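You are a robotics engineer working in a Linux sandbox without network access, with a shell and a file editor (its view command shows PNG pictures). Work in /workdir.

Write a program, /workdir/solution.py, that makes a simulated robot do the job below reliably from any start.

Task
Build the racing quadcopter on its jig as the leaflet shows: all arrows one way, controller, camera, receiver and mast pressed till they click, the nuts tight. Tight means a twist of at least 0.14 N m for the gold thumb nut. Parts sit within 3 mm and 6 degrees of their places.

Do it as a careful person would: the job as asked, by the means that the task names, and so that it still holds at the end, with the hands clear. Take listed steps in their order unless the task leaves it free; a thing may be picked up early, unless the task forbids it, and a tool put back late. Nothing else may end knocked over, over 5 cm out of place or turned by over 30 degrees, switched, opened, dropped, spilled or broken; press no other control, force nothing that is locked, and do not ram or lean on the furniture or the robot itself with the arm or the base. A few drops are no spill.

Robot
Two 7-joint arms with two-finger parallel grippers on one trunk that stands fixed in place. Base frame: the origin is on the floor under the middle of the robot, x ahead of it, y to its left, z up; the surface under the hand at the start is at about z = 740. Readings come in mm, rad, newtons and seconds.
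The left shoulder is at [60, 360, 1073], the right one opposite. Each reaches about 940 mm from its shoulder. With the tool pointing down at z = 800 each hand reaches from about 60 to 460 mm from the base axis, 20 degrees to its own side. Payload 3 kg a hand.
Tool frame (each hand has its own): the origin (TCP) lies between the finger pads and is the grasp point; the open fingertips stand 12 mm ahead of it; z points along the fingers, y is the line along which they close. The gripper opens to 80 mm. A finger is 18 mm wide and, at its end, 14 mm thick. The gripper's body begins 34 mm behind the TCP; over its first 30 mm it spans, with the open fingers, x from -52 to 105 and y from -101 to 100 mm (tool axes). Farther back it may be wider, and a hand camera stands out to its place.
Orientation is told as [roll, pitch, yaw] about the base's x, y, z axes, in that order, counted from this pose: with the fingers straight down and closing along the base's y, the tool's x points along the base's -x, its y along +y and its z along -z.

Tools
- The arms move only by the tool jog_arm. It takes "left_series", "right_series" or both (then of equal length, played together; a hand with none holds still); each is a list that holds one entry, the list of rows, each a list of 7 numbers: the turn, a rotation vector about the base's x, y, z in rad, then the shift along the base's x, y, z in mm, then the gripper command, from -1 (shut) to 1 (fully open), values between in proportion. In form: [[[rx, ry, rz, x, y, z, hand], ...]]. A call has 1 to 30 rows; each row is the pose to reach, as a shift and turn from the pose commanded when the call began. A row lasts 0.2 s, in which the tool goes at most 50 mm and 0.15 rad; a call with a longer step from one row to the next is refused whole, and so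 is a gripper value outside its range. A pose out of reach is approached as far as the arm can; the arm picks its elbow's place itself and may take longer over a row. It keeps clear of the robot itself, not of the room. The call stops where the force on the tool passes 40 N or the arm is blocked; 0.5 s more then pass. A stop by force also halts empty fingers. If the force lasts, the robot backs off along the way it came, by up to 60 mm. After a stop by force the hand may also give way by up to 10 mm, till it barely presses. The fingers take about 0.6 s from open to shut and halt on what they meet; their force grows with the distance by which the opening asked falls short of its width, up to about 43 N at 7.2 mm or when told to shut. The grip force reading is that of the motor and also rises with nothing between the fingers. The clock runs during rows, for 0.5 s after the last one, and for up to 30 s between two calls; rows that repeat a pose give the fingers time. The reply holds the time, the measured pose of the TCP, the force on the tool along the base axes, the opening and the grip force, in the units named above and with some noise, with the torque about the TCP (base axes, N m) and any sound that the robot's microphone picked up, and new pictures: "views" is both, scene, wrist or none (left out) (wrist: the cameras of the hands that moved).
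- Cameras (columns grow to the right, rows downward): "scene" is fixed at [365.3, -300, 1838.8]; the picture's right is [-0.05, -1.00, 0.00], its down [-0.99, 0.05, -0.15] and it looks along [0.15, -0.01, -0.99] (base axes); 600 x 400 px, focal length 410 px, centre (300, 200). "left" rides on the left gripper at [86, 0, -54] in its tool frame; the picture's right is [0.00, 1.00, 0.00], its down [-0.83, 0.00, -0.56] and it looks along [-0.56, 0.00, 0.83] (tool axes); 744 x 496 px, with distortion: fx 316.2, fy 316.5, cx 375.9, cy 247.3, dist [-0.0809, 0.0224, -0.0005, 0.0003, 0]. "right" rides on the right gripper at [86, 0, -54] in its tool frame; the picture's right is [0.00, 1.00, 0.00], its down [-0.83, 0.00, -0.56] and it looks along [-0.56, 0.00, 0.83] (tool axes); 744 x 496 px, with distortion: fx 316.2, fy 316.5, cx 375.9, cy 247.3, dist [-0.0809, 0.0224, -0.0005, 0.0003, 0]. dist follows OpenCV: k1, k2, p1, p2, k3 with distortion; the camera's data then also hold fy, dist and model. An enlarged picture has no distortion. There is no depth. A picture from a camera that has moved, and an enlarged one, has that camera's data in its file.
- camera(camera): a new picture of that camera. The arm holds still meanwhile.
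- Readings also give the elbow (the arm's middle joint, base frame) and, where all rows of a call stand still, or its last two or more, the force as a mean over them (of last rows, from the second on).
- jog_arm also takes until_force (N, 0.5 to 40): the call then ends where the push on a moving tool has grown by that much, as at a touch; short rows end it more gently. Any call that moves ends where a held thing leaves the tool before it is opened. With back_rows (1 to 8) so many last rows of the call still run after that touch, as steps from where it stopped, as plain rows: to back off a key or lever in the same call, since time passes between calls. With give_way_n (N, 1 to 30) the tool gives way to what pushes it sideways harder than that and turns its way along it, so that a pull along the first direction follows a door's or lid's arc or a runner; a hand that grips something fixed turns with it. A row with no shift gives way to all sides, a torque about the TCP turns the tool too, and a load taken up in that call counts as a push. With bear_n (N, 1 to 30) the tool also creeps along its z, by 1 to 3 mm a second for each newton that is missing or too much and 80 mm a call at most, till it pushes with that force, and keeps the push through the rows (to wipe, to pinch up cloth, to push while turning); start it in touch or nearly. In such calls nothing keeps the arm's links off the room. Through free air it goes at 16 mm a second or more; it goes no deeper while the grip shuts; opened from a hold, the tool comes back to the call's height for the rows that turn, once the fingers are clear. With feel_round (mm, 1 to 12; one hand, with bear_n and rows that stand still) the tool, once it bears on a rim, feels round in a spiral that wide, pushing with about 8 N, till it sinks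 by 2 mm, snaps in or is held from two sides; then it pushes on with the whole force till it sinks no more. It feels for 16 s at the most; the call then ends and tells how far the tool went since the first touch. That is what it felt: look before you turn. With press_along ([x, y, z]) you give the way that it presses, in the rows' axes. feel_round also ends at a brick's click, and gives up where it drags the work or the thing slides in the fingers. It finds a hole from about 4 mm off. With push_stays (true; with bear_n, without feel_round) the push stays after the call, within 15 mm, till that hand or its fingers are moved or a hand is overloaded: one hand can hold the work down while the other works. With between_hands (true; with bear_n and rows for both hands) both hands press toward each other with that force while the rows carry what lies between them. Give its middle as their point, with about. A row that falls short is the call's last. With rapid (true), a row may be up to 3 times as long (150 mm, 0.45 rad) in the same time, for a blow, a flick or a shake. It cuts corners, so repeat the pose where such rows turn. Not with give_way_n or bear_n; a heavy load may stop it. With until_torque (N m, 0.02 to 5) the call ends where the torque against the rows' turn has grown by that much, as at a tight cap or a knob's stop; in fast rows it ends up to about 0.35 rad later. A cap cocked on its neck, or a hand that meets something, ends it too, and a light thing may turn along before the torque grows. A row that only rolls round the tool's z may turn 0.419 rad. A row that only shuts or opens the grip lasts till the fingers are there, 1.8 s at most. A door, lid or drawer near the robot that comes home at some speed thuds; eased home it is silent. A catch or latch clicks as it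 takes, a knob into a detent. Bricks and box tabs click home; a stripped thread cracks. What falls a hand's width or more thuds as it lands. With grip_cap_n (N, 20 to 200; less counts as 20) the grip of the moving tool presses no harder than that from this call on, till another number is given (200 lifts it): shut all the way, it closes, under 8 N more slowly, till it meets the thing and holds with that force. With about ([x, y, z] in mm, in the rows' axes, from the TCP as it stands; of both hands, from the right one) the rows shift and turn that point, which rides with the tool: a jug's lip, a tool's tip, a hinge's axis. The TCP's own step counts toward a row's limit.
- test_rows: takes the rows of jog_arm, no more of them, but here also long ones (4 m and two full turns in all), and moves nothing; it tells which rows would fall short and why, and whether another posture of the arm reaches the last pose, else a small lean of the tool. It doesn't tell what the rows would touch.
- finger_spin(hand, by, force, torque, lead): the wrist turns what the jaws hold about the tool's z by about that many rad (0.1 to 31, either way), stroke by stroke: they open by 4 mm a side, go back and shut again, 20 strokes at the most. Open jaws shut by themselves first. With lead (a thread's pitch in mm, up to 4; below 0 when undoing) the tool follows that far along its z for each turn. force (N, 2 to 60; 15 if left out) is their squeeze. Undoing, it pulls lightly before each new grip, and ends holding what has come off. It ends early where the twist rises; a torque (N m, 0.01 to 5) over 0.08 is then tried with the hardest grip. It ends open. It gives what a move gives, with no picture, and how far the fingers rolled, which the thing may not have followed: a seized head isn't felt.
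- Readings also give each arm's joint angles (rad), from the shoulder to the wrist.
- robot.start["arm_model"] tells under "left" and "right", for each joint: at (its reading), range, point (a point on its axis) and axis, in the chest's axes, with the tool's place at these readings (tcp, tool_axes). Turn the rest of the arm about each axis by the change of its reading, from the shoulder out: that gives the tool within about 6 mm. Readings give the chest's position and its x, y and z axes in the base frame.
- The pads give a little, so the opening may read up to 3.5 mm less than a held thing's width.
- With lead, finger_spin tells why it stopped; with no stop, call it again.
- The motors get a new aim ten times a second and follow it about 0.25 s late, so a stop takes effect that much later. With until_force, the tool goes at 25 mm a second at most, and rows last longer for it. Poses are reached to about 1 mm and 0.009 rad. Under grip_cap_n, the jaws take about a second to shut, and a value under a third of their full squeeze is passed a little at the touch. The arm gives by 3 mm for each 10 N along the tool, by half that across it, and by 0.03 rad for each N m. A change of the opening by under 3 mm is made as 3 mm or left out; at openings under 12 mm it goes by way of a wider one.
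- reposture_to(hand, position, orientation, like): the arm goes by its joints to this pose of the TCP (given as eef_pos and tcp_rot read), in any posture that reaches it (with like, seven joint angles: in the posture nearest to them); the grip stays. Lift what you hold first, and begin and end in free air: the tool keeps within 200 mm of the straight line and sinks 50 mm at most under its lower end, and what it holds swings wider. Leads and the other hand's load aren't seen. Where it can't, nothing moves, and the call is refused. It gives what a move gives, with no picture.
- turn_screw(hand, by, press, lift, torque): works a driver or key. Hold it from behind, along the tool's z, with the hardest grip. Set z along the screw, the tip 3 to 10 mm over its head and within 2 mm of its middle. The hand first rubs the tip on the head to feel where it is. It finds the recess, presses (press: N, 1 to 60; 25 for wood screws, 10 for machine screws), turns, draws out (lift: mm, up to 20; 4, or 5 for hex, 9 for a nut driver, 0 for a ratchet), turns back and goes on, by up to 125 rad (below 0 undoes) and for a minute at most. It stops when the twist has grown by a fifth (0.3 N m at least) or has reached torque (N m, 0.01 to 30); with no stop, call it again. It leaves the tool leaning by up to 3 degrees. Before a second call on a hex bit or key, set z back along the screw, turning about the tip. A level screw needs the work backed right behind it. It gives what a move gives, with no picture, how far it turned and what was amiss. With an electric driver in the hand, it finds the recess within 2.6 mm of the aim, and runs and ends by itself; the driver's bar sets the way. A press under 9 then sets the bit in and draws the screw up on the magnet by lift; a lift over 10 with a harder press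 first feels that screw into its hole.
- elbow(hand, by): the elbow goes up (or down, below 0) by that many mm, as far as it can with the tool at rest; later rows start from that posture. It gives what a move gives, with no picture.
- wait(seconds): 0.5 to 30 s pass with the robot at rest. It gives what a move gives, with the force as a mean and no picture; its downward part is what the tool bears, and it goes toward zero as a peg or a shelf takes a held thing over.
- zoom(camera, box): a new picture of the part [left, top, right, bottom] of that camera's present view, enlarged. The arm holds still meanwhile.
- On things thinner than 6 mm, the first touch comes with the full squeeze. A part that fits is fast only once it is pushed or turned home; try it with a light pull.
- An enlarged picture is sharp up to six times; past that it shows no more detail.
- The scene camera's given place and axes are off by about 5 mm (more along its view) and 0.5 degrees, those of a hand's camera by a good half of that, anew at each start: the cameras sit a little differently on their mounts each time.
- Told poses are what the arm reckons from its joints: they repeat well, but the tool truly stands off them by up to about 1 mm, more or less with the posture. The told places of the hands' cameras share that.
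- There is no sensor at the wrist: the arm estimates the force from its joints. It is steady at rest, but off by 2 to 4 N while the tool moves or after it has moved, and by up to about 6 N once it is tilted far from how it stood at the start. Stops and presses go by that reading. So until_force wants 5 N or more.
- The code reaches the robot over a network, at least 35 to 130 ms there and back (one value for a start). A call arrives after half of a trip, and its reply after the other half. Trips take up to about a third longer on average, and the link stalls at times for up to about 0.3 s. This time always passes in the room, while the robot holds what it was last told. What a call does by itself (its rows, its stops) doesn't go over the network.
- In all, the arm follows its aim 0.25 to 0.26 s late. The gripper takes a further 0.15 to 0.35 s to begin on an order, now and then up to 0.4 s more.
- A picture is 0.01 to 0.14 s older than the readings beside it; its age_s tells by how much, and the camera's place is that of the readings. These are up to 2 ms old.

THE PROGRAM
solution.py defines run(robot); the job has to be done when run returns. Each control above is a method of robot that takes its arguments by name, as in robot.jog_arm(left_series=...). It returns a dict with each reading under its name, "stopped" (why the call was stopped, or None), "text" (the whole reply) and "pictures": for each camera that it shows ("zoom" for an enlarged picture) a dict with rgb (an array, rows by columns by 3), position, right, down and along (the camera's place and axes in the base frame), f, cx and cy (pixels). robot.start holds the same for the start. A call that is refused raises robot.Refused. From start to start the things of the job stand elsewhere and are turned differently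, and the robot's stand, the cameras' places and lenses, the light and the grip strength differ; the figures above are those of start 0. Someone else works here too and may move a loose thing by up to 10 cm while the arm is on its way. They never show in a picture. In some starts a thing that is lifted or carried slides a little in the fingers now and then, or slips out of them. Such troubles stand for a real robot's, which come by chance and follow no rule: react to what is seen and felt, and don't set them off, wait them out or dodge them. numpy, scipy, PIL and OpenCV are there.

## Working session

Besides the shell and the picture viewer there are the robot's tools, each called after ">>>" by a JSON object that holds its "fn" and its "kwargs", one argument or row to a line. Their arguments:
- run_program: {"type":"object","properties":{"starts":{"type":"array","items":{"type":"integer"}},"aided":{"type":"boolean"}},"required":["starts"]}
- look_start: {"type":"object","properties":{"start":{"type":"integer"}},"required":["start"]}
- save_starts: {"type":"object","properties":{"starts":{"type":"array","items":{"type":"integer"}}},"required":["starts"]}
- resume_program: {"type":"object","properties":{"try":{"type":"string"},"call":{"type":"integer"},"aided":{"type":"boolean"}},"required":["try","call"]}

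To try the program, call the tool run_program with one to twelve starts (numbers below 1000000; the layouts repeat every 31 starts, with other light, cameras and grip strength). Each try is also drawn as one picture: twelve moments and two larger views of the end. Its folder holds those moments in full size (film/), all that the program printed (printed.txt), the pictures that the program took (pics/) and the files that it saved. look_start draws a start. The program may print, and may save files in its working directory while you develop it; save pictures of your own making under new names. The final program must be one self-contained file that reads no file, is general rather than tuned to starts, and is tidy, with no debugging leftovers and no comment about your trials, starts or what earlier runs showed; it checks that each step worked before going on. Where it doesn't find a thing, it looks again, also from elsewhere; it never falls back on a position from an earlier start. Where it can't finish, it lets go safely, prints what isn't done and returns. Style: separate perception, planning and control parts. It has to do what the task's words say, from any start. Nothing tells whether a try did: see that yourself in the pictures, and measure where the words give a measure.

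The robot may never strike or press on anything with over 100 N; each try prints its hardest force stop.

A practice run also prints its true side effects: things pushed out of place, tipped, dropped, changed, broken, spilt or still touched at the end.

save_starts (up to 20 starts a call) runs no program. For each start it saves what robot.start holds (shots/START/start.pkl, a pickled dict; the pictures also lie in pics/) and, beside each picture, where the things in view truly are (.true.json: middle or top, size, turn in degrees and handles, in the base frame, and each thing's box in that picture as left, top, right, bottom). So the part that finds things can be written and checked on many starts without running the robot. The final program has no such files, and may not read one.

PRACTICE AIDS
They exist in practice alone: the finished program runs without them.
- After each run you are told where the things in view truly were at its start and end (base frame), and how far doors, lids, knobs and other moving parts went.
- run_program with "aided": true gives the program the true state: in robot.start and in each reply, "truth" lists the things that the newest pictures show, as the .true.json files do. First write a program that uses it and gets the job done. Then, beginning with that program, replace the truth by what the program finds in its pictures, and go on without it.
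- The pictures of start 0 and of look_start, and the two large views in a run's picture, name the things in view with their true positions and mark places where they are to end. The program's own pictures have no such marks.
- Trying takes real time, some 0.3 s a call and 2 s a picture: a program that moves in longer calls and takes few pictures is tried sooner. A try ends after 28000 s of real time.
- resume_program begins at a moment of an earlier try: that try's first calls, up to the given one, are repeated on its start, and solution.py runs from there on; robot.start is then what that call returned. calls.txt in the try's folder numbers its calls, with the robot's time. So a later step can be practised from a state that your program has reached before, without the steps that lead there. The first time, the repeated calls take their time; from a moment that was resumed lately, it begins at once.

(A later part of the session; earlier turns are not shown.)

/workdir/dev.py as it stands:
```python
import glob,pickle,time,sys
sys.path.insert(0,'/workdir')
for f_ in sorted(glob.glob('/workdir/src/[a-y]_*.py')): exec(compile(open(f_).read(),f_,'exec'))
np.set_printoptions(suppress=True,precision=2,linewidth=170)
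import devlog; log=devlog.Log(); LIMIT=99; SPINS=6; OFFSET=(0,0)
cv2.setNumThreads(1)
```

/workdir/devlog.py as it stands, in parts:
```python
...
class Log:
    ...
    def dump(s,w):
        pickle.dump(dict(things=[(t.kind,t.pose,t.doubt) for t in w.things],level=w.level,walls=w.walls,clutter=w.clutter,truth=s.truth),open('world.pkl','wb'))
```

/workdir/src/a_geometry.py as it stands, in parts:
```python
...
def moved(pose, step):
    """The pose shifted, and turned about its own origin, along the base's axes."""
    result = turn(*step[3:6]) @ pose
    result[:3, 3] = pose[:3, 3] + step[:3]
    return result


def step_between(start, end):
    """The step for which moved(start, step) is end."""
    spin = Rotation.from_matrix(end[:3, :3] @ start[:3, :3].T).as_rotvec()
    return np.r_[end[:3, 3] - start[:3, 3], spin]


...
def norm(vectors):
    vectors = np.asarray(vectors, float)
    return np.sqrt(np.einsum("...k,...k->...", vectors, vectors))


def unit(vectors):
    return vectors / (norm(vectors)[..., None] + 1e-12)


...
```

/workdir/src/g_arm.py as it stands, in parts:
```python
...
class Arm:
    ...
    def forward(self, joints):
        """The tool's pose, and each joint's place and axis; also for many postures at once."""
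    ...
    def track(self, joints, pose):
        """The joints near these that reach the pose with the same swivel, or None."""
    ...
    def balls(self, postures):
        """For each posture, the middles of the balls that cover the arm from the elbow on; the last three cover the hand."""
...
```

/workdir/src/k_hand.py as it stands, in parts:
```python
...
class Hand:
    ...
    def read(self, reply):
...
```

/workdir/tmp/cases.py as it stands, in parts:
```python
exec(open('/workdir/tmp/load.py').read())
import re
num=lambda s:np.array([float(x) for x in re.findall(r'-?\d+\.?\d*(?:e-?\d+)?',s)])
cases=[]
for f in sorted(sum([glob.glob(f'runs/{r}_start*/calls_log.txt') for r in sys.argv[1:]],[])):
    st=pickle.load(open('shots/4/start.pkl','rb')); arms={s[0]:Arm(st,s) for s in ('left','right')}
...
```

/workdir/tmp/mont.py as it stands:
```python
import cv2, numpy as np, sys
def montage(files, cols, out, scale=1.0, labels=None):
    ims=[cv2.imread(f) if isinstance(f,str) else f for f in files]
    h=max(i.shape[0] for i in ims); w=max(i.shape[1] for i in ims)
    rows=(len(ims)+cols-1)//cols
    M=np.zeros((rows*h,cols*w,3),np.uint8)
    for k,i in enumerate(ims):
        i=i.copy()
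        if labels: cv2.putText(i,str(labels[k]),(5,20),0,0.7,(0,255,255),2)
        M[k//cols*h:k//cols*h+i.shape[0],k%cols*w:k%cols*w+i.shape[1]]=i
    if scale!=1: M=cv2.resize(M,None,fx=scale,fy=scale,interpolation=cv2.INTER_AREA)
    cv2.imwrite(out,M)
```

```bash
cd /workdir; for f in runs/020_start65 runs/021_start{105,107,108,109,110,96}; do echo == $f; grep -B7 -m1 ' refused' $f/calls_log.txt | cut -c1-170; done; grep -i -n 'refus' runs/021_start110/calls.txt runs/021_start105/calls.txt | head
```

```text
== runs/020_start65
   jog right n=13 last=[ -0.    -0.    -0.   -73.72   5.4    0.32  -1.  ] {'until_force': 12}
   -> 89.1 r [ 872.2 -416.8  818.3] F[ 0.7 -1.4  0.7] w26.7 q[ 0.32 -3.38] stopped in row 4 (right hand): the arm was blocked; the commanded pose is now the measured one 
   jog right n=4 last=[ 0.    0.    0.    5.99 -0.41 12.   -1.  ] {}
   -> 90.5 r [ 878.6 -416.7  830.3] F[-0.3 -1.9 -0.4] w26.7 q[ 0.33 -3.38]  ['stops so far: 1'] {'stops so far': 1}
   jog right n=1 last=[ 731.18 -326.05 1050.3    -0.28    0.29    0.32    1.83    0.08    0.8    -3.32] swing
   -> 92.7 r [ 731.3 -326.6 1050. ] F[ 1.1 -1.4 -0.9] w26.7 q[ 0.35 -3.32]  ['stops so far: 1'] {'stops so far': 1}
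   jog right n=1 last=[ 656.63 -370.77  777.09    0.02    0.64    0.      1.97    2.6     0.19    0.43] swing
  92.7 refused right [ 731. -327. 1050.] [ 657. -371.  777.]
== runs/021_start105
   jog right n=1 last=[ 0.  0.  0.  0.  0. 20. -1.] {}
   -> 184.4 r [ 882.8 -493.4  795.7] F[ 2.4 -0.1 -3.4] w26.9 q[0.04 1.16]   
   view 26
 184.4   held orange arm 0.92 [-0.52 -0.16 -0.04  0.16 -0.02  0.14] 0.92 [-0.49 -0.18 -0.06  0.19 -0.    0.18]
   jog right n=1 last=[ 751.19 -472.05 1015.7    -0.21    0.33    0.04    1.94    1.57    0.46    1.2 ] swing
   -> 187.3 r [ 750.7 -472.1 1015.9] F[ 2.4 -1.5 -2.1] w26.9 q[0.05 1.2 ]   
   jog right n=1 last=[ 695.22 -521.09  894.43   -0.03    0.65    0.      1.71   -1.06    1.21   -0.85] swing
 187.3 refused right [ 751. -472. 1016.] [ 695. -521.  894.]
== runs/021_start107
   jog right n=1 last=[ 0.  0.  0.  0.  0. 20. -1.] {}
   -> 577.3 r [ 538.8 -315.1  787.6] F[ 0.5 -0.3 -1.2] w30.5 q[-0.33 -2.14]   
   view 73
 577.3   held camera 0.96 [ 0.11  0.   -0.3  -0.28 -0.37  0.05] 0.96 [ 0.14  0.14 -0.32 -0.48 -0.36 -0.27]
   jog right n=1 last=[ 538.8  -315.1   832.6     0.59    0.33   -0.33    2.41    1.93    0.11   -1.91] swing
   -> 578.9 r [ 538.4 -314.7  832.6] F[-0.2 -0.2 -0.6] w30.5 q[-0.33 -1.92]   
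   jog right n=1 last=[ 542.74 -315.82  886.53    0.01    0.62    0.      1.7     0.18    1.72    0.17] swing
 578.9 refused right [ 538. -315.  833.] [ 543. -316.  887.]
== runs/021_start108
   jog right n=1 last=[ 0.  0.  0.  0.  0. 20. -1.] {}
   -> 522.5 r [ 547.4 -317.   788.7] F[-2.6 -2.9  0.2] w30.4 q[-0.01  0.19]   
   view 61
 522.5   held camera 0.97 [ 0.06  0.19 -0.35 -0.08  0.15 -0.02] 0.98 [ 0.12  0.28 -0.38 -0.54  0.15 -0.52]
   jog right n=1 last=[ 547.4  -317.    833.7    -0.      0.67   -0.01    1.75    0.25    1.55    0.21] swing
   -> 523.9 r [ 548.1 -317.   834.3] F[-3.8 -1.1  2.3] w30.4 q[-0.01  0.21]   
   jog right n=1 last=[ 528.41 -265.51  888.26    1.07    0.22   -0.65    2.47    1.89   -0.     -1.61] swing
 523.9 refused right [ 548. -317.  834.] [ 528. -266.  888.]
== runs/021_start109
   jog right n=3 last=[ 0.  0.  0.  0.  0. 12. -1.] {}
   -> 473.2 r [ 845.5 -392.1  767.6] F[ 0.4 -1.2 -0.5] w40.6 q[-0.07 -3.08]   
   jog right n=1 last=[ 0.  0.  0.  0.  0. 20. -1.] {}
   -> 474.0 r [ 845.9 -392.3  787.2] F[ 0.6 -1.2 -1.2] w40.6 q[-0.08 -3.08]   
   view 60
 474.0   held power board 0.96 [ 0.47  0.03 -0.11 -0.18  0.23 -0.08] 0.96 [ 0.48  0.04 -0.12 -0.23  0.26 -0.15]
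   jog right n=1 last=[ 558.08 -267.62  884.84    0.08    0.17    0.      2.47    1.75    0.64    0.68] swing
 474.0 refused right [ 846. -392.  787.] [ 558. -268.  885.]
== runs/021_start110
   jog right n=3 last=[ 0.  0.  0.  0.  0. 12. -1.] {}
   -> 92.4 r [ 864.7 -451.8  768.4] F[ 2.4 -0.3 -2.5] w52.3 q[ 0.02 -2.04]   
   jog right n=1 last=[ 0.  0.  0.  0.  0. 20. -1.] {}
   -> 93.5 r [ 865.2 -451.3  785.6] F[ 3.5  1.3 -0.5] w52.3 q[ 0.04 -2.05] stopped in row 1 (right hand): the arm was blocked ['the right forearm leant on something, up t
   jog right n=1 last=[ 510.14 -189.78  985.62    0.16   -0.1     0.      2.52   -1.95   -0.07   -1.27] swing
   -> 96.4 r [ 509.6 -190.1  985. ] F[ 2.1  0.1 -2.1] w52.3 q[ 0.07 -1.24]   
   jog right n=1 last=[ 410.07 -121.59  765.62    0.62    0.37    0.      2.55   -2.64    0.5    -0.16] swing
  96.4 refused right [ 510. -190.  985.] [ 410. -122.  766.]
== runs/021_start96
   jog right n=3 last=[ 0.  0.  0.  0.  0. 12. -1.] {}
   -> 84.2 r [ 672.7 -275.1  777.1] F[-0.5 -0.4 -1.3] w26.9 q[0.02 0.5 ]   
   jog right n=1 last=[ 0.  0.  0.  0.  0. 20. -1.] {}
   -> 85.0 r [ 672.1 -275.8  796.8] F[-0.5 -0.6 -1.7] w26.9 q[0.03 0.53]   
   view 15
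  85.0   held white arm 0.91 [ 0.01  0.2  -0.48 -0.01  0.09  0.21] 0.91 [ 0.07  0.18 -0.6   0.05 -0.    0.31]
   jog right n=1 last=[ 738.38 -316.51 1072.13   -0.25    0.25    0.3     1.88    0.29    0.69   -3.31] swing
  85.0 refused right [ 672. -276.  797.] [ 738. -317. 1072.]
```

```bash
cd /workdir; grep -h 'leant\|blocked' runs/02[01]_start*/calls_log.txt /dev/null -H | grep -v '^[^ ]* *[0-9.]* blocked' | sed 's/; the commanded.*one//; s/calls_log.txt//; s/stopped//; s/(right hand)//' | cut -c6-230 | head -30; grep -n ' 96.4 s\| 92.4 s' runs/021_start110/calls.txt; grep -n -B12 -A1 '\-> 93.5' runs/021_start110/calls_log.txt | cut -c1-250
cat > solution.py <<'E'
exec(open('/workdir/dev.py').read())
def run(robot):
    print(list(robot.start.keys()))
    st=pickle.load(open('/workdir/shots/4/start.pkl','rb')); arm=Arm(st,'right')
    q0=np.array(robot.start['right_joint angles']); print(q0)
    def go(q):
        pose=arm.forward(q)[0]
        try:
            r=robot.reposture_to(hand='right',position=pose[:3,3].tolist(),orientation=Rotation.from_matrix((pose@TOOL_DOWN)[:3,:3]).as_euler('xyz').tolist(),like=q.tolist())
            j=np.array(r['right_joint angles']); return 'ok' if np.abs(j-q).max()<0.1 else f'OTHER {j} {r["stopped"]}'
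        except robot.Refused as e: return 'REFUSED '+str(e)
    b=np.array([0.62,0.37,0.,2.55,-2.64,0.5,-0.16])
    print(go(b))
    for q in np.linspace(q0,b,9)[1:]: print(arm.forward(q)[0][:3,3],go(q))
E
```

```text
020_start65/:   -> 89.1 r [ 872.2 -416.8  818.3] F[ 0.7 -1.4  0.7] w26.7 q[ 0.32 -3.38]  in row 4 : the arm was blocked'}
021_start108/:   -> 433.1 r [ 696.9 -422.4  812.3] F[ 2.4  0.8 -0.1] w37.7 q[ 0.22 -0.23]  : the arm was blocked (forearm on something outside) ['the right forearm leant on something, up to 49 N'] 
021_start108/: 433.1 travel right  : the arm was blocked (forearm on something outside) [ 697. -422.  812.] [ 679. -315.  766.]
021_start108/:   -> 433.7 r [ 696.8 -422.8  811.9] F[2.2 0.9 0.3] w37.7 q[ 0.22 -0.23]  in row 1 : the arm was blocked (forearm on something outside) ['the right forearm leant on something, up to 20 N'] 
021_start108/:   -> 435.4 r [ 678.9 -315.2  766.2] F[ 1.6  1.  -0.6] w37.7 q[-0.05  0.01]  ['the right forearm leant on something, up to 8 N'] 
021_start109/:   -> 674.3 r [ 754.8 -345.1  828.4] F[0.  1.  1.1] w30.4 q[-0.07  0.97]  : the arm was blocked ['the right wrist leant on something, up to 64 N'] 
021_start109/: 674.3 travel right  : the arm was blocked [ 755. -345.  828.] [ 711. -402.  768.]
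021_start109/:   -> 675.5 r [ 755.2 -345.3  828.3] F[-0.1  0.5  1.3] w30.4 q[-0.07  0.97]  ['the right wrist leant on something, up to 8 N'] 
021_start109/:   -> 679.6 r [ 715.4 -396.5  888.2] F[-0.2  0.3  0.7] w30.4 q[ 0.01 -0.83]  ['the right wrist leant on something, up to 14 N'] 
021_start110/:   -> 85.8 r [ 864.6 -450.6  766.7] F[ 2.7 -0.1 -0.8] w80.0 q[ 0.03 -2.05]  ['the right forearm leant on something, up to 11 N'] 
021_start110/:   -> 87.0 r [ 865.  -450.3  766.8] F[ 2.   0.6 -0.8] w68.0 q[ 0.03 -2.06]  ['the right forearm leant on something, up to 14 N'] 
021_start110/:   -> 88.1 r [ 864.8 -454.4  758.5] F[3.  0.7 0.1] w68.0 q[ 0.02 -2.04]  ['the right forearm leant on something, up to 24 N'] 
021_start110/:   -> 93.5 r [ 865.2 -451.3  785.6] F[ 3.5  1.3 -0.5] w52.3 q[ 0.04 -2.05]  in row 1 : the arm was blocked ['the right forearm leant on something, up to 17 N'] 
021_start96/:   -> 107.7 r [ 871.1 -391.1  828.2] F[-0.1  0.   0.8] w26.9 q[ 0.34 -3.37]  in row 5 : the arm was blocked ['the right forearm leant on something, up to 10 N'] 
021_start99/:   -> 527.3 r [ 668.6 -411.7  792.4] F[0.4 0.7 0.1] w41.9 q[ 0.36 -0.91]  : the arm was blocked ['the right forearm leant on something, up to 55 N', 'hardest press of base, trunk or arm so far: 42 N'] {'hardest p
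021_start99/: 527.3 travel right  : the arm was blocked [ 669. -412.  792.] [ 664. -314.  767.]
64:64 92.4 s jog_arm
66:66 96.4 s reposture_to
146-   jog right n=1 last=[0.   0.   0.   0.   0.   0.   0.69] {'grip_cap_n': 60.0}
147-   -> 87.0 r [ 865.  -450.3  766.8] F[ 2.   0.6 -0.8] w68.0 q[ 0.03 -2.06]  ['the right forearm leant on something, up to 14 N'] 
148-   jog right n=2 last=[-0.   -0.   -0.   -0.18 -2.02 -7.59  0.69] {'until_force': 9}
149-   -> 88.1 r [ 864.8 -454.4  758.5] F[3.  0.7 0.1] w68.0 q[ 0.02 -2.04]  ['the right forearm leant on something, up to 24 N'] 
150-   jog right n=4 last=[-0.    0.    0.    0.02  2.08 -2.29  0.69] {'until_force': 5}
151-   -> 89.5 r [ 864.6 -452.6  755.9] F[1.8 1.1 0.7] w68.0 q[ 0.01 -2.03]   
152-   jog right n=1 last=[ 0.  0.  0.  0.  0.  0. -1.] {'grip_cap_n': 60.0}
153-   -> 91.2 r [ 864.7 -452.4  756. ] F[1.7 1.3 0.2] w52.3 q[ 0.01 -2.03]   
154-  91.2 gripped 52.3 54.8
155-   jog right n=3 last=[ 0.  0.  0.  0.  0. 12. -1.] {}
156-   -> 92.4 r [ 864.7 -451.8  768.4] F[ 2.4 -0.3 -2.5] w52.3 q[ 0.02 -2.04]   
157-   jog right n=1 last=[ 0.  0.  0.  0.  0. 20. -1.] {}
158:   -> 93.5 r [ 865.2 -451.3  785.6] F[ 3.5  1.3 -0.5] w52.3 q[ 0.04 -2.05] stopped in row 1 (right hand): the arm was blocked ['the right forearm leant on something, up to 17 N'] 
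159-   jog right n=1 last=[ 510.14 -189.78  985.62    0.16   -0.1     0.      2.52   -1.95   -0.07   -1.27] swing
```

```bash
cd /workdir; grep -n -B14 '\-> 85.8' runs/021_start110/calls_log.txt | cut -c1-200; grep -n -B12 '\-> 107.7' runs/021_start96/calls_log.txt | cut -c1-200; python3 - <<'E'
import pickle
for r in ('021_start110','021_start96','021_start109'):
    d=pickle.load(open(f'/workdir/runs/{r}/world.pkl','rb')); print(r,d['walls'],[(k,p[:3,3].round()) for k,p,_ in d['things'][:3]])
E
```

```text
130-  75.9 tidy power board [ 866. -453.  745.]
131-   jog right n=1 last=[ 866.16 -457.19  851.06   -0.06    1.01    0.      1.15   -0.59    0.78   -1.78] swing
132-   -> 79.8 r [ 865.7 -457.4  850.8] F[ 2.  -0.1 -0.1] w80.0 q[-0.03 -1.78]   
133-   jog right n=1 last=[ 866.16 -457.19  806.06   -0.07    1.1     0.      1.11   -0.61    0.75   -1.74] swing
134-   -> 80.9 r [ 866.6 -457.   806.6] F[ 1.8  0.8 -0.3] w80.0 q[ 0.   -1.74]   
135-   jog right n=1 last=[0. 0. 0. 0. 0. 0. 1.] {}
136-   -> 81.7 r [ 866.5 -457.3  806.6] F[1.8 1.1 0. ] w80.0 q[ 0.   -1.74]   
137-   view 14
138-  81.7   close power board 0.9 0.91 0.1
139-  81.7   colours 0.65
140-  81.7 inspect power board 0.91 [-0.36  1.14  0.15  0.01  0.    0.13]
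141-   jog right n=1 last=[ 737.48 -441.7   851.6    -0.09    0.62    0.      1.84   -0.84    0.55   -1.48] swing
142-   -> 84.1 r [ 737.6 -441.9  851.9] F[ 1.1 -0.1 -1.5] w80.0 q[-0.02 -1.49]   
143-   jog right n=1 last=[ 864.82 -452.32  766.21   -0.2     1.14    0.      1.28   -1.02    0.05   -2.07] swing
144:   -> 85.8 r [ 864.6 -450.6  766.7] F[ 2.7 -0.1 -0.8] w80.0 q[ 0.03 -2.05]  ['the right forearm leant on something, up to 11 N'] 
157-   jog right n=5 last=[ -0.22  -0.12   0.35   0.38 -11.51  19.93  -1.  ] {}
158-   -> 100.7 r [ 738.2 -317.  1071.8] F[ 0.4  0.2 -0.8] w26.9 q[-0.13 -3.41]   
159-   jog right n=1 last=[ 890.57 -400.84  852.13   -0.27    1.08    0.3     1.09    0.09    0.68   -3.37] swing
160-   -> 102.9 r [ 891.  -401.   852.1] F[-0.1 -0.8 -0.7] w26.9 q[ 0.32 -3.35]   
161-   view 16
162- 102.9   held white arm 0.89 [-0.09  0.1   0.02 -0.05 -0.05  0.05] 0.89 [-0.09  0.11  0.03 -0.05 -0.03  0.06]
163- 102.9 stroke nut [ 943. -422.  745.] [-75.  33.   0.] 32 687
164-   jog right n=2 last=[ 0.    0.    0.   -0.46  0.15 -9.96 -1.  ] {}
165-   -> 104.4 r [ 889.8 -400.7  841.8] F[-0.2 -0.8  0.1] w26.9 q[ 0.32 -3.35]   
166-   jog right n=5 last=[  0.     0.     0.     0.74  -0.15 -14.66  -1.  ] {'until_force': 6}
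167-   -> 106.0 r [ 891.  -400.8  827.1] F[-0.6  0.   0.5] w26.9 q[ 0.33 -3.37]   
168-   jog right n=14 last=[  0.    -0.    -0.01 -75.36  33.33   0.04  -1.  ] {'until_force': 12}
169:   -> 107.7 r [ 871.1 -391.1  828.2] F[-0.1  0.   0.8] w26.9 q[ 0.34 -3.37] stopped in row 5 (right hand): the arm was blocked ['the right forearm leant on something, up to 10 N'] 
021_start110 [(array([ 6.123234e-17, -1.000000e+00,  0.000000e+00]), np.float64(553.3716553584846)), (array([0.999872  , 0.01599932, 0.        ]), np.float64(1055.4241231274636))] [('jig', array([ 650., -120.,  740.])), ('leaflet', array([829., 589., 740.])), ('leaflet', array([ 831., -120.,  740.]))]
021_start96 [(array([ 6.123234e-17, -1.000000e+00,  0.000000e+00]), np.float64(553.6201264516654)), (array([ 1.0000000e+00, -6.9388939e-17,  0.0000000e+00]), np.float64(1050.9739813463289))] [('jig', array([ 650., -121.,  739.])), ('leaflet', array([830., 589., 739.])), ('leaflet', array([ 831., -121.,  739.]))]
021_start109 [(array([ 6.123234e-17, -1.000000e+00,  0.000000e+00]), np.float64(553.0157388952535)), (array([ 1.0000000e+00, -6.9388939e-17,  0.0000000e+00]), np.float64(1050.683734068702))] [('jig', array([ 650., -120.,  739.])), ('leaflet', array([828., 590., 739.])), ('leaflet', array([ 830., -120.,  739.]))]
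```

>>> {"fn": "resume_program", "kwargs": {
  "try": "021_start110",
  "call": 66,
  "aided": true
}}

```text
start 110: the program ran to its end; ended at 105 s after 9 calls; force stops 0; side effects: rq power is still touched; picture: runs/024_start110/film.png
truly, at the start (base frame, mm): bottom plate middle [527.0, -118.0, 771.0], turned -128.0 degrees; orange motor arm middle [648.0, -340.0, 757.0], turned -93.0 degrees; orange motor arm middle [473.0, -383.0, 757.0], turned -168.0 degrees; white motor arm middle [693.0, -484.0, 757.0], turned -5.0 degrees; white motor arm middle [747.0, -375.0, 757.0], turned 144.0 degrees; grey deck plate middle [442.0, 115.0, 751.0], turned -105.0 degrees; blue power board middle [865.0, -451.0, 744.0], turned -89.0 degrees; purple standoff middle [609.0, 186.0, 755.0], turned 17.0 degrees; purple standoff middle [354.0, 110.0, 755.0], turned 96.0 degrees; purple standoff middle [342.0, 186.0, 755.0], turned 133.0 degrees; purple standoff middle [622.0, 284.0, 755.0], turned -66.0 degrees; top plate middle [715.0, 71.0, 759.0], turned 6.0 degrees; red flight controller middle [545.0, -460.0, 745.0], turned -53.0 degrees; yellow nose camera middle [341.0, -202.0, 749.0], turned -129.0 degrees; green tail receiver middle [520.0, -521.0, 748.0], turned -177.0 degrees; white compass mast middle [874.0, 224.0, 762.0], turned 69.0 degrees
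truly, at the end (base frame, mm): bottom plate middle [527.0, -118.0, 771.0], turned -128.0 degrees; orange motor arm middle [648.0, -340.0, 757.0], turned -93.0 degrees; orange motor arm middle [473.0, -383.0, 757.0], turned -168.0 degrees; white motor arm middle [693.0, -484.0, 757.0], turned -5.0 degrees; white motor arm middle [747.0, -375.0, 757.0], turned 144.0 degrees; grey deck plate middle [442.0, 115.0, 751.0], turned -105.0 degrees; blue power board middle [411.0, -122.0, 755.0], turned -60.0 degrees; purple standoff middle [609.0, 186.0, 755.0], turned 17.0 degrees; purple standoff middle [354.0, 110.0, 755.0], turned 96.0 degrees; purple standoff middle [342.0, 186.0, 755.0], turned 133.0 degrees; purple standoff middle [622.0, 284.0, 755.0], turned -66.0 degrees; top plate middle [715.0, 71.0, 759.0], turned 6.0 degrees; red flight controller middle [545.0, -460.0, 745.0], turned -53.0 degrees; yellow nose camera middle [341.0, -202.0, 749.0], turned -129.0 degrees; green tail receiver middle [476.0, -307.0, 748.0], turned -135.0 degrees; white compass mast middle [874.0, 224.0, 762.0], turned 69.0 degrees
['stopped', 'text', 't', 'left_eef_pos', 'left_tcp_rot', 'left_force', 'left_wrist_torque', 'left_width', 'left_finger_force', 'left_joint angles', 'left_elbow', 'right_eef_pos', 'right_tcp_rot', 'right_force', 'right_wrist_torque', 'right_width', 'right_finger_force', 'right_joint angles', 'right_elbow', 'chest position', 'chest axes', 'stops so far', 'truth', 'pictures', 'arm_model']
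[ 0.1  -0.09  0.07  2.51 -1.97 -0.07 -1.24]
REFUSED it found no way there; nothing moved
[ 498.44 -181.78  950.03] ok
[ 486.75 -173.89  917.99] ok
[ 474.89 -166.34  888.24] OTHER [ 0.19  0.08  0.14  2.53 -2.22  0.15 -0.84] None
[ 462.98 -158.74  860.63] ok
[ 450.96 -150.74  834.96] ok
[ 438.65 -142.05  810.98] ok
[ 425.71 -132.49  788.45] ok
[ 411.72 -122.01  767.12] ok
```

```bash
cd /workdir; cat > solution.py <<'E'
exec(open('/workdir/dev.py').read())
def run(robot):
    st=pickle.load(open('/workdir/shots/4/start.pkl','rb')); arm=Arm(st,'right')
    q0=np.array(robot.start['right_joint angles']); T=[robot.start['t']]
    def go(q,like=True):
        pose=arm.forward(q)[0]
        try:
            r=robot.reposture_to(hand='right',position=pose[:3,3].tolist(),orientation=Rotation.from_matrix((pose@TOOL_DOWN)[:3,:3]).as_euler('xyz').tolist(),like=q.tolist())
            j=np.array(r['right_joint angles']); T.append(r['t']); return f'ok {T[-1]-T[-2]:.1f}' if np.abs(j-q).max()<0.1 else f'OTHER {j} {T[-1]-T[-2]:.1f} {r["stopped"]}'
        except robot.Refused as e: return 'REFUSED'
    b=np.array([0.62,0.37,0.,2.55,-2.64,0.5,-0.16]); at=lambda s:q0+s*(b-q0)
    for a,c in ((0,.75),(0,.88),(0,.94),(0,.97),(0,1),(.5,1),(.75,1),(1,0),(1,.5)):
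        go(at(.8)); r=go(at(a)); print(a,c,r,'|',go(at(c)))
E
```

```text
(no output)
```

>>> {"fn": "resume_program", "kwargs": {
  "try": "021_start110",
  "call": 66,
  "aided": true
}}

```text
start 110: the program ran to its end; ended at 139 s after 27 calls; force stops 0; side effects: rq power is still touched; picture: runs/025_start110/film.png
truly, at the start (base frame, mm): bottom plate middle [527.0, -118.0, 771.0], turned -128.0 degrees; orange motor arm middle [648.0, -340.0, 757.0], turned -93.0 degrees; orange motor arm middle [473.0, -383.0, 757.0], turned -168.0 degrees; white motor arm middle [693.0, -484.0, 757.0], turned -5.0 degrees; white motor arm middle [747.0, -375.0, 757.0], turned 144.0 degrees; grey deck plate middle [442.0, 115.0, 751.0], turned -105.0 degrees; blue power board middle [865.0, -451.0, 744.0], turned -89.0 degrees; purple standoff middle [609.0, 186.0, 755.0], turned 17.0 degrees; purple standoff middle [354.0, 110.0, 755.0], turned 96.0 degrees; purple standoff middle [342.0, 186.0, 755.0], turned 133.0 degrees; purple standoff middle [622.0, 284.0, 755.0], turned -66.0 degrees; top plate middle [715.0, 71.0, 759.0], turned 6.0 degrees; red flight controller middle [545.0, -460.0, 745.0], turned -53.0 degrees; yellow nose camera middle [341.0, -202.0, 749.0], turned -129.0 degrees; green tail receiver middle [520.0, -521.0, 748.0], turned -177.0 degrees; white compass mast middle [874.0, 224.0, 762.0], turned 69.0 degrees
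truly, at the end (base frame, mm): bottom plate middle [527.0, -118.0, 771.0], turned -128.0 degrees; orange motor arm middle [648.0, -340.0, 757.0], turned -93.0 degrees; orange motor arm middle [473.0, -383.0, 757.0], turned -168.0 degrees; white motor arm middle [747.0, -375.0, 757.0], turned 144.0 degrees; grey deck plate middle [442.0, 115.0, 751.0], turned -105.0 degrees; blue power board middle [456.0, -161.0, 848.0], turned -77.0 degrees; purple standoff middle [609.0, 186.0, 755.0], turned 17.0 degrees; purple standoff middle [354.0, 110.0, 755.0], turned 96.0 degrees; purple standoff middle [342.0, 186.0, 755.0], turned 133.0 degrees; purple standoff middle [622.0, 284.0, 755.0], turned -66.0 degrees; top plate middle [715.0, 71.0, 759.0], turned 6.0 degrees; red flight controller middle [545.0, -460.0, 745.0], turned -53.0 degrees; yellow nose camera middle [341.0, -202.0, 749.0], turned -129.0 degrees; green tail receiver middle [476.0, -307.0, 748.0], turned -135.0 degrees; white compass mast middle [874.0, 224.0, 762.0], turned 69.0 degrees; gold thumb nut middle [521.0, -246.0, 746.0], turned -160.0 degrees
0 0.75 ok 2.0 | ok 1.9
0 0.88 ok 2.0 | ok 2.2
0 0.94 ok 2.0 | ok 2.2
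0 0.97 ok 2.0 | ok 2.3
0 1 ok 2.0 | ok 2.3
0.5 1 ok 1.2 | ok 1.6
0.75 1 ok 0.9 | ok 1.2
1 0 ok 1.2 | ok 2.3
1 0.5 ok 1.1 | ok 1.5
```

```bash
cd /workdir; python3 - <<'E'
s=open('solution.py').read()
i=s.index("    for a,c in")
s=s[:i]+'''    print(go(b),go(b),go(b)); robot.wait(seconds=1); print(go(b))
    for k in range(6):
        print(go(at(0)),go(b))
    for k in range(6):
        print(go(at(-0.03*k)),go(at(1+0.003*k)))
'''
open('solution.py','w').write(s)
E
```

```text
(no output)
```

>>> {"fn": "resume_program", "kwargs": {
  "try": "021_start110",
  "call": 66,
  "aided": true
}}

```text
start 110: the program ran to its end; ended at 135 s after 29 calls; force stops 0; side effects: rq power is still touched; picture: runs/026_start110/film.png
truly, at the start (base frame, mm): bottom plate middle [527.0, -118.0, 771.0], turned -128.0 degrees; orange motor arm middle [648.0, -340.0, 757.0], turned -93.0 degrees; orange motor arm middle [473.0, -383.0, 757.0], turned -168.0 degrees; white motor arm middle [693.0, -484.0, 757.0], turned -5.0 degrees; white motor arm middle [747.0, -375.0, 757.0], turned 144.0 degrees; grey deck plate middle [442.0, 115.0, 751.0], turned -105.0 degrees; blue power board middle [865.0, -451.0, 744.0], turned -89.0 degrees; purple standoff middle [609.0, 186.0, 755.0], turned 17.0 degrees; purple standoff middle [354.0, 110.0, 755.0], turned 96.0 degrees; purple standoff middle [342.0, 186.0, 755.0], turned 133.0 degrees; purple standoff middle [622.0, 284.0, 755.0], turned -66.0 degrees; top plate middle [715.0, 71.0, 759.0], turned 6.0 degrees; red flight controller middle [545.0, -460.0, 745.0], turned -53.0 degrees; yellow nose camera middle [341.0, -202.0, 749.0], turned -129.0 degrees; green tail receiver middle [520.0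, -521.0, 748.0], turned -177.0 degrees; white compass mast middle [874.0, 224.0, 762.0], turned 69.0 degrees
truly, at the end (base frame, mm): bottom plate middle [527.0, -118.0, 771.0], turned -128.0 degrees; orange motor arm middle [473.0, -383.0, 757.0], turned -168.0 degrees; grey deck plate middle [442.0, 115.0, 751.0], turned -105.0 degrees; blue power board middle [404.0, -122.0, 752.0], turned -73.0 degrees; purple standoff middle [609.0, 186.0, 755.0], turned 17.0 degrees; purple standoff middle [354.0, 110.0, 755.0], turned 96.0 degrees; purple standoff middle [342.0, 186.0, 755.0], turned 133.0 degrees; purple standoff middle [622.0, 284.0, 755.0], turned -66.0 degrees; top plate middle [715.0, 71.0, 759.0], turned 6.0 degrees; green tail receiver middle [476.0, -307.0, 748.0], turned -135.0 degrees; white compass mast middle [874.0, 224.0, 762.0], turned 69.0 degrees; gold thumb nut middle [521.0, -246.0, 746.0], turned -160.0 degrees; gold thumb nut middle [792.0, -114.0, 746.0], turned -16.0 degrees; gold thumb nut middle [405.0, -34.0, 746.0], turned 145.0 degrees; silver thumb nut middle [525.0, 530.0, 746.0], turned -90.0 degrees; orange socket cap middle [525.0, 590.0, 747.0], turned -90.0 degrees
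REFUSED REFUSED REFUSED
REFUSED
ok 2.9 ok 2.4
ok 2.3 ok 2.4
ok 2.3 ok 2.3
ok 2.9 ok 2.3
ok 2.3 ok 2.4
ok 2.5 ok 2.3
ok 2.4 ok 2.3
REFUSED ok 0.9
REFUSED ok 1.0
REFUSED ok 0.9
REFUSED ok 0.9
REFUSED ok 0.9
```

```bash
cd /workdir; cat > tmp/sw2.py <<'E'
exec(open('/workdir/tmp/load.py').read())
import re
num=lambda s:np.array([float(x) for x in re.findall(r'-?\d+\.?\d*(?:e-?\d+)?',s)])
rows=[]
st=pickle.load(open('shots/4/start.pkl','rb')); arms={s[0]:Arm(st,s) for s in ('left','right')}
for f in sorted(sum([glob.glob(f'runs/{r}_start*/calls_log.txt') for r in sys.argv[1:]],[])):
    last={}; pend=None; lastlike={}; T=0; think=False
    for l in open(f):
        if l.rstrip().endswith('swing'):
            pend=(l.split()[1][0],num(l[l.index('last='):]))
        elif 'refused' in l and pend: lastlike[pend[0]]=pend[1][3:]; pend=None
        elif l.startswith('   ->'):
            m=re.match(r'\s*-> (\S+) (\w) \[(.*?)\] F\[.*?\] w(\S+) q\[(.*?)\](.*)',l); t,s,p,w,q=float(m[1]),m[2],num(m[3]),float(m[4]),num(m[5])
            if pend and s in lastlike:
                j=lastlike[s].copy(); j[[2,6]]=last[s][2]
                d=np.abs(pend[1][3:]-j); rows.append((f[9:17],t,t-T,d.max(),w<79,prev,j,pend[1][3:],last[s][1],p))
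            prev=bool(pend)
            if pend: lastlike[pend[0]]=pend[1][3:]
            pend=None; last[s]=(t,p,q); T=t
pickle.dump(rows,open('tmp/swings.pkl','wb'))
A=np.array([r[2:6] for r in rows],float)
print(len(A),'loaded',A[:,2].sum())
for lo,hi in zip((0,1,2,3,4,5),(1,2,3,4,5,6)):
    for ld in (0,1):
        k=(A[:,1]>=lo)&(A[:,1]<hi)&(A[:,2]==ld); e=A[k,0]-1.31*A[k,1]
        if k.any(): print(lo,ld,k.sum(),np.percentile(e,(0,10,50,90,100)))
for r in rows:
    if r[5] and r[2]-1.31*r[3]>1.6: print(r[0],r[1],round(r[2],1),round(r[3],1),r[4],r[6],r[7],r[8].round(),r[9].round())
E
python3 tmp/sw2.py 020 021 | cut -c1-220 | head -50
```

```text
3099 loaded 1115.0
0 0 1495 [ 0.23  0.85  1.08  1.5  18.5 ]
0 1 839 [0.48 0.78 1.03 1.59 2.27]
1 0 372 [ 0.7   0.81  1.13  1.69 18.79]
1 1 139 [-0.83  0.81  1.15  1.64  3.51]
2 0 73 [0.55 0.8  0.87 1.   3.2 ]
2 1 76 [-0.98  0.83  1.11  1.37  4.22]
3 0 11 [0.83 0.83 0.91 1.4  1.85]
3 1 35 [-0.04  0.88  1.19  1.53  4.3 ]
4 0 11 [0.83 0.84 0.93 0.99 1.04]
4 1 17 [0.94 0.98 1.29 1.47 1.6 ]
5 0 22 [0.81 0.86 0.96 1.03 1.05]
5 1 9 [-2.56 -2.24  1.29  1.34  1.36]
start62/ 434.9 2.7 0.7 False [ 0.08  0.46 -0.02  2.07  0.    0.61  1.62] [-0.61  0.47  0.    2.2  -0.    0.47  0.96] [ 650. -321.  846.] [ 515. -678.  805.]
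start62/ 726.0 1.9 0.2 False [-0.17  0.46  0.01  1.82  0.    0.86  1.58] [-0.17  0.68  0.    1.82  0.    0.65  1.58] [ 698. -470.  924.] [ 698. -471.  805.]
start63/ 625.7 2.8 0.7 True [ 0.37  0.22 -0.01  2.46  0.01  0.46  1.16] [ 0.43  0.65  0.    1.72 -0.01  0.78  0.43] [ 510. -188.  848.] [671. -80. 851.]
start63/ 784.9 2.6 0.7 False [0.34 0.43 0.   2.02 0.01 0.69 0.34] [0.98 0.66 0.   1.85 0.   0.63 1.07] [ 628. -160.  875.] [417. 172. 804.]
start63/ 917.0 2.0 0.2 True [ 0.38  0.3  -0.01  2.12 -0.    0.73  0.39] [ 0.39  0.53  0.    1.88 -0.    0.73  0.39] [ 593. -147.  909.] [ 649. -120.  866.]
start64/ 501.1 2.7 0.8 False [ 0.21  0.38  0.04  2.   -0.    0.76 -1.34] [-0.22  1.02  0.    1.24  0.23  0.68 -0.77] [ 652. -220.  908.] [ 835. -521.  803.]
start64/ 679.5 6.4 2.7 True [-0.2   0.45 -0.01  1.89  0.51  1.02 -2.19] [-0.19  0.66  0.    2.07  1.97  0.67  0.5 ] [ 661. -414.  908.] [ 657. -416.  766.]
start65/ 9.6 2.5 0.7 False [-0.49 -0.56  0.01  2.81 -0.    0.89 -0.5 ] [0.17 0.01 0.   2.21 0.07 1.34 0.14] [ 360.  520. 1000.] [488. 273. 999.]
start66/ 10.1 2.6 0.7 False [-0.49 -0.56  0.01  2.81 -0.    0.89 -0.5 ] [ 0.18 -0.01  0.    2.23  0.08  1.34  0.15] [ 360.  520. 1000.] [482. 269. 999.]
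start67/ 730.5 2.4 0.6 False [ 0.46  0.54  0.    1.91 -0.01  0.68  0.74] [1.02 0.71 0.   1.76 0.   0.67 0.43] [629. -81. 852.] [403. 202. 802.]
start67/ 916.1 2.5 0.6 False [0.42 0.61 0.   1.71 0.01 0.83 0.42] [ 1.03  1.03  0.    1.22 -0.18  0.65  0.56] [672. -81. 875.] [476. 319. 803.]
start72/ 9.6 2.6 0.7 False [-0.49 -0.56  0.01  2.81  0.    0.89 -0.49] [0.17 0.01 0.   2.21 0.07 1.34 0.14] [ 360.  520. 1000.] [488. 271. 999.]
start72/ 85.3 2.3 0.5 True [ 0.44  0.46  0.02  2.04 -0.01  0.64 -0.33] [ 0.91  0.43  0.    2.39 -0.    0.32  0.12] [ 598. -101.  854.] [366.  29. 781.]
start101 904.2 2.5 0.6 False [0.42 0.61 0.01 1.71 0.   0.82 0.43] [-0.03  0.43  0.    2.28 -0.    0.43 -0.08] [672. -80. 876.] [ 591. -375.  804.]
start102 25.2 2.6 0.7 False [-0.06 -0.62 -0.01  2.88 -0.    0.88 -0.06] [-0.18  0.    0.    2.22 -0.07  1.34 -0.14] [ 380. -380.  990.] [ 487. -450.  998.]
start102 191.2 3.0 1.0 False [ 0.08  0.63  0.04  1.83 -0.04  0.68 -2.21] [-0.23  0.16  0.    2.79 -0.    0.19 -2.99] [ 704. -292.  828.] [ 424. -446.  802.]
start105 262.6 2.6 0.7 True [ 0.03  0.68 -0.02  1.49  0.02  0.98  0.3 ] [-0.33  0.58  0.    2.12 -0.02  0.44  1.02] [ 774. -343.  914.] [ 600. -542.  774.]
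start105 548.0 7.1 3.0 True [ 0.2   0.09  0.1   2.1   0.26  1.34 -2.63] [-0.24  0.56  0.    2.27  1.95  0.75  0.37] [ 510. -190. 1007.] [ 587. -417.  765.]
start105 722.3 2.9 0.8 False [ 0.34  0.28  0.02  2.08 -0.01  1.25 -0.02] [-0.49 -0.56  0.    2.81 -0.    0.89 -0.49] [510. 190. 916.] [ 360.  520. 1000.]
start105 869.2 2.2 0.5 True [-0.06  0.23 -0.01  2.52  0.01  0.38 -0.28] [0.18 0.45 0.   2.12 0.   0.57 0.17] [ 522. -391.  831.] [ 626. -261.  833.]
start105 925.6 2.7 0.7 False [ 0.28  0.52  0.01  1.87 -0.    0.77  0.28] [0.8  1.02 0.   1.17 0.   0.95 0.83] [ 671. -180.  875.] [589. 187. 803.]
start105 962.1 3.8 1.4 False [-0.49 -0.56  0.01  2.81 -0.    0.89 -0.5 ] [ 0.26  0.83  0.    1.45 -0.    0.86  0.2 ] [ 360.  520. 1000.] [758. 178. 833.]
start105 1004.1 1.9 0.2 True [ 0.28  0.34 -0.03  2.21  0.01  0.59  0.26] [0.23 0.46 0.   2.01 0.01 0.67 0.23] [ 593. -207.  864.] [ 650. -220.  864.]
start106 10.4 2.6 0.7 False [-0.49 -0.56  0.01  2.81  0.    0.89 -0.5 ] [ 0.18 -0.01  0.    2.23  0.07  1.34  0.15] [ 360.  520. 1000.] [ 481.  270. 1000.]
start106 151.4 2.5 0.6 True [0.35 0.27 0.01 2.46 0.   0.42 1.41] [ 0.68  0.71 -0.3   1.85  0.34  0.63  1.75] [ 510. -188.  831.] [ 650. -121.  789.]
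start106 418.6 2.4 0.5 False [ 0.36  0.33  0.06  1.8  -0.01  1.01 -1.17] [-0.04  0.85  0.    1.49  0.    0.8  -1.67] [ 650. -120. 1007.] [ 773. -387.  804.]
start106 448.9 2.5 0.6 False [ 0.38  0.45  0.03  1.88 -0.01  0.81 -1.17] [-0.07  0.99  0.    1.29  0.24  0.65 -0.77] [ 650. -120.  912.] [ 842. -403.  803.]
start106 558.9 2.4 0.5 False [ 0.72  0.53 -0.28  1.77  0.2   0.86  1.91] [ 0.19  0.86 -0.3   1.56 -0.32  0.79  1.85] [649. -62. 912.] [ 751. -457.  801.]
start106 738.1 2.6 0.7 False [ 0.4   0.65  0.04  1.72 -0.04  0.75 -0.32] [1.09 0.7  0.   1.72 0.   0.72 0.4 ] [673. -79. 851.] [370. 235. 820.]
start107 11.1 2.7 0.7 False [-0.49 -0.56  0.01  2.81  0.    0.89 -0.5 ] [ 0.18 -0.01  0.    2.23  0.07  1.34  0.14] [ 360.  520. 1000.] [482. 271. 998.]
start107 300.3 4.0 1.8 True [ 0.38  0.27  0.    2.46  0.02  0.42 -2.32] [ 0.3   0.42  0.    2.18  0.01  0.54 -0.5 ] [ 510. -191.  829.] [ 596. -192.  834.]
start107 499.0 2.0 0.3 True [-0.16  0.59 -0.03  1.88  0.02  0.67  1.11] [ 0.08  0.65  0.    2.01 -0.    0.48  1.4 ] [ 684. -478.  831.] [ 655. -312.  766.]
start107 662.8 2.5 0.6 False [ 0.3   0.53  0.03  1.84 -0.03  0.77 -0.97] [ 0.92  0.43  0.    2.21 -0.    0.5  -0.34] [ 673. -159.  876.] [395.  77. 820.]
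start108 130.5 2.0 0.3 True [ 0.38  0.45  0.01  2.13  0.    0.56 -1.19] [ 0.39  0.68  0.    1.86  0.    0.59 -1.19] [ 592. -146.  834.] [ 649. -120.  788.]
start108 788.8 3.4 1.2 True [ 0.36 -0.25 -0.01  2.69 -0.14  0.25  0.2 ] [ 1.47  0.69 -0.65  2.34 -0.61 -0.18  1.35] [ 510.  190. 1009.] [425. -47. 768.]
start108 966.9 2.2 0.3 True [0.41 0.41 0.   2.04 0.01 0.71 0.4 ] [0.43 0.68 0.   1.71 0.01 0.77 0.43] [ 606. -124.  880.] [669. -80. 835.]
start109 11.2 2.7 0.7 False [-0.49 -0.56  0.    2.81 -0.    0.89 -0.5 ] [0.18 0.   0.   2.21 0.08 1.34 0.15] [ 360.  520. 1000.] [487. 270. 998.]
```

```bash
cd /workdir; cat > tmp/sw3.py <<'E'
exec(open('/workdir/tmp/load.py').read())
import re
num=lambda s:np.array([float(x) for x in re.findall(r'-?\d+\.?\d*(?:e-?\d+)?',s)])
rows=[]
st=pickle.load(open('shots/4/start.pkl','rb')); arms={s[0]:Arm(st,s) for s in ('left','right')}
for f in sorted(sum([glob.glob(f'runs/{r}_start*/calls_log.txt') for r in sys.argv[1:]],[])):
    last={}; pend=None; lastlike={}; T=0
    for l in open(f):
        if l.rstrip().endswith('swing'):
            pend=(l.split()[1][0],num(l[l.index('last='):]))
        elif 'refused' in l and pend or l.startswith('   ->'):
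            bad=''
            if 'refused' in l: bad='refused'; t=T
            else:
                m=re.match(r'\s*-> (\S+) (\w) \[(.*?)\] F\[.*?\] w(\S+) q\[(.*?)\](.*)',l); t,s,p,w,q=float(m[1]),m[2],num(m[3]),float(m[4]),num(m[5])
                if pend and 'blocked' in m[6]: bad='hit'
            if pend and pend[0] in lastlike and last[pend[0]][3]<79:
                a=arms[pend[0]]; j=lastlike[pend[0]].copy(); pose=a.forward(j)[0]; pose[:3,3]=last[pend[0]][1]; j[2]=last[pend[0]][2][0]; j=a.track(j,pose)
                if j is not None and abs(j[6]-last[pend[0]][2][1])<0.15:
                    b=pend[1][3:]
                    if not bad and t-T-1.31*np.abs(b-j).max()>2.4: bad='slow'
                    rows.append((f[9:17],t,bad,pend[0],j,b))
            if pend: lastlike[pend[0]]=pend[1][3:]
            pend=None
            if 'refused' not in l: last[s]=(t,p,q,w); T=t
F=[]
for name,t,bad,s,a,b in rows:
    P,pts,_=arms[s].forward(np.linspace(a,b,41)); sh=np.linspace(0,1,41)
    ang=lambda u,v:np.arccos(np.clip((u*v).sum(-1),-1,1))/DEG
    step=step_between(P[0],P[-1]); S=np.array([moved(P[0],k*step) for k in sh])
    z=P[:,:3,2]; f1=ang(z,unit(np.linspace(z[0],z[-1],41))).max()
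    tilt=ang(z,-UP); f2=tilt.max()-max(tilt[0],tilt[-1])
    u=ang(P[:,2,:3],P[0,2,:3]); f3=u.max()-u[-1]
    v=ang(P[:,2,:3],P[-1,2,:3]); f3b=v.max()-v[0]
    f4=min(P[0,2,3],P[-1,2,3])-P[:,2,3].min(); f5=norm(P[:,:3,3]-S[:,:3,3]).max()
    F.append((f1,f2,f3,f3b,u.max(),u[-1],f4,f5,np.abs(a-b).max()))
F=np.array(F); B=np.array([bool(r[2]) for r in rows]); print(len(F))
for r,f in zip(rows,F):
    if r[2]: print(r[0],r[1],r[2],f.round(), (F[~B]>f).sum(0))
print(np.sort(F[~B],axis=0)[-6:].round())
pickle.dump((rows,F),open('tmp/swings.pkl','wb'))
E
python3 tmp/sw3.py 020 021 | cut -c1-220
```

```text
1119
start64/ 679.5 slow [13.  1.  0.  6. 78. 78.  0. 38.  3.] [ 14 104 250  17  10  10  20 126  81]
start65/ 92.7 refused [26. 10. 38. 60. 65. 26.  0. 76.  4.] [ 6  1  2  0 13 23 20 11 30]
start72/ 662.9 slow [25.  0.  0.  9. 76. 76.  0. 39.  2.] [  8 365 403   9  13  13  20 113 113]
start105 187.3 refused [ 42.   0.  52.  52.  52.   0.  21. 105.   3.] [  2 365   0   0  13 872   0   5  82]
start105 548.0 slow [29.  4.  1. 11. 79. 78.  0. 85.  3.] [  6  12 100   8   3   8  20   7  56]
start106 85.2 slow [16.  1. 14. 46. 46. 32.  0. 56.  4.] [ 12 109   5   0  13  15  20  47  25]
start107 578.9 refused [ 30.   0.   0.   3.  78.  78.   0. 143.   2.] [  6 365 403  34   4   4  20   0 120]
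start108 433.1 hit [ 2.  0. 47. 48. 48.  0.  0. 18.  5.] [122 365   0   0  13 576  20 335   5]
start108 523.9 refused [ 21.   0.   1.   0.  79.  78.   3. 129.   2.] [  9 365 119 447   3   5   4   2 146]
start109 474.0 refused [22.  0. 72. 72. 72.  1.  0. 73.  4.] [  9 365   0   0  13 257  20  14  31]
start109 674.3 hit [ 38.   2.   0.  11.  80.  80.   4. 110.   4.] [  2  42 164   9   2   3   4   5  24]
start109 777.2 slow [15.  0.  0.  0. 86. 86.  0. 21.  1.] [ 13 365 403 447   1   1  20 291 179]
start110 96.4 refused [ 6.  0.  4.  5.  5.  0.  0. 15.  1.] [ 41 365  30  25  77 737  20 392 244]
start95/ 643.1 slow [12.  0.  0.  6. 78. 78.  0. 34.  3.] [ 15 160 271  17   8  10  20 158  69]
start96/ 85.0 refused [15.  2. 60. 40. 92. 32.  0. 36.  4.] [ 13  47   0   2   0  14  20 143  27]
start99/ 527.3 hit [ 3.  0. 47. 47. 48.  0.  6. 39.  5.] [ 76 365   0   0  13 789   4 114   7]
start99/ 616.3 slow [12.  0.  0.  0. 78. 78.  0. 29.  1.] [ 15 365 403 447  10  10  20 207 204]
[[ 31.   5.  13.  13.  78.  78.   2.  93.   5.]
 [ 32.   6.  25.  25.  78.  78.   3. 110.   5.]
 [ 34.   7.  26.  26.  79.  79.   7. 120.   5.]
 [ 34.   7.  36.  38.  80.  80.   8. 127.   5.]
 [ 43.   7.  41.  42.  84.  84.  10. 131.   5.]
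 [ 52.  11.  42.  45.  89.  89.  11. 135.   5.]]
```

```bash
cd /workdir; cat > tmp/clr.py <<'E'
exec(open('/workdir/tmp/load.py').read())
for run,q,p in (('021_start110',[-0.2,1.14,0.03,1.28,-1.02,0.05,-2.07],(864.8,-452.3,766)),('021_start110',[-0.2,1.14,0.02,1.28,-1.02,0.05,-2.07],(864.8,-452.3,758)),('021_start96',[-0.27,1.08,0.34,1.09,0.09,0.68,-3.37],(871,-391,828)),('020_start65',[-0.3,1.08,0.32,1.09,0.09,0.68,-3.38],(872,-417,818))):
    st=pickle.load(open(f'shots/{int(run.split("start")[1])%31}/start.pkl','rb')); a=Arm(st,'right'); d=pickle.load(open(f'runs/{run}/world.pkl','rb'))
    q=np.array(q); pose=a.forward(q)[0]; pose[:3,3]=p; q=a.track(q,pose); B=a.balls(q[None])[0]
    out,dist=d['walls'][0]; print(run,q,'shoulder',a.shoulder); print((dist-B@out-BALL_RADII).round()); print(B.round().T)
    _,pts,ax=a.forward(q); print(pts[[3,5,6]].round(),ax[5])
E
python3 tmp/clr.py; grep -h 'right_elbow' runs/021_start110/calls.txt | head -2
```

```text
021_start110 [-0.22  1.14  0.03  1.29 -1.    0.03 -2.11] shoulder [  60.14 -360.08 1072.9 ]
[84. -4.  3. 53. 66. 73. 78. 41. 43. 64. 71. 98. -9. 46.]
[[ 384.  365.  683.  647.  790.  749.  708.  436.  491.  534.  585.  841.  813.  875.]
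 [-384. -472. -487. -438. -435. -426. -417. -440. -442. -429. -427. -391. -497. -458.]
 [1131. 1129.  894.  855.  858.  908.  958. 1083. 1028.  961.  903.  814.  811.  854.]]
[[ 374. -428. 1130.]
 [ 683. -487.  894.]
 [ 802. -438.  843.]] [-0.51  0.68 -0.54]
021_start110 [-0.21  1.16  0.02  1.27 -1.02  0.04 -2.08] shoulder [  60.14 -360.08 1072.9 ]
[86. -2.  3. 52. 67. 75. 81. 43. 44. 63. 70. 98. -8. 47.]
[[ 385.  367.  684.  647.  790.  749.  709.  438.  492.  535.  585.  841.  813.  875.]
 [-383. -471. -487. -440. -434. -425. -415. -439. -441. -430. -428. -390. -496. -457.]
 [1124. 1123.  888.  848.  850.  900.  950. 1076. 1021.  955.  896.  805.  803.  846.]]
[[ 376. -427. 1124.]
 [ 684. -487.  888.]
 [ 802. -437.  835.]] [-0.52  0.65 -0.55]
021_start96 [-0.31  1.05  0.34  1.24  0.13  0.58 -3.44] shoulder [  60.04 -360.08 1073.1 ]
[ 82.  -4.  65. 131.  75.  53.  30.  53.  71. 112. 137. 132.  27.  92.]
[[ 372.  360.  719.  734.  829.  807.  785.  437.  510.  588.  663.  846.  854.  911.]
 [-387. -472. -425. -360. -427. -446. -466. -429. -415. -381. -361. -356. -461. -412.]
 [1176. 1150.  990. 1018.  935.  993. 1050. 1128. 1099. 1079. 1052.  898.  865.  904.]]
[[ 366. -429. 1163.]
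 [ 719. -425.  990.]
 [ 836. -421.  917.]] [0.21 0.9  0.38]
020_start65 [-0.32  1.07  0.32  1.21  0.12  0.57 -3.43] shoulder [  60.04 -360.08 1073.1 ]
[ 75. -10.  46. 113.  52.  32.  11.  44.  60.  98. 120. 108.   2.  66.]
[[ 374.  360.  719.  735.  830.  807.  784.  438.  511.  590.  665.  849.  853.  912.]
 [-393. -478. -444. -379. -449. -467. -484. -437. -426. -395. -377. -380. -486. -437.]
 [1167. 1142.  981. 1007.  926.  984. 1042. 1120. 1090. 1069. 1042.  887.  857.  894.]]
[[ 367. -435. 1155.]
 [ 719. -444.  981.]
 [ 837. -444.  908.]] [0.23 0.9  0.36]
```

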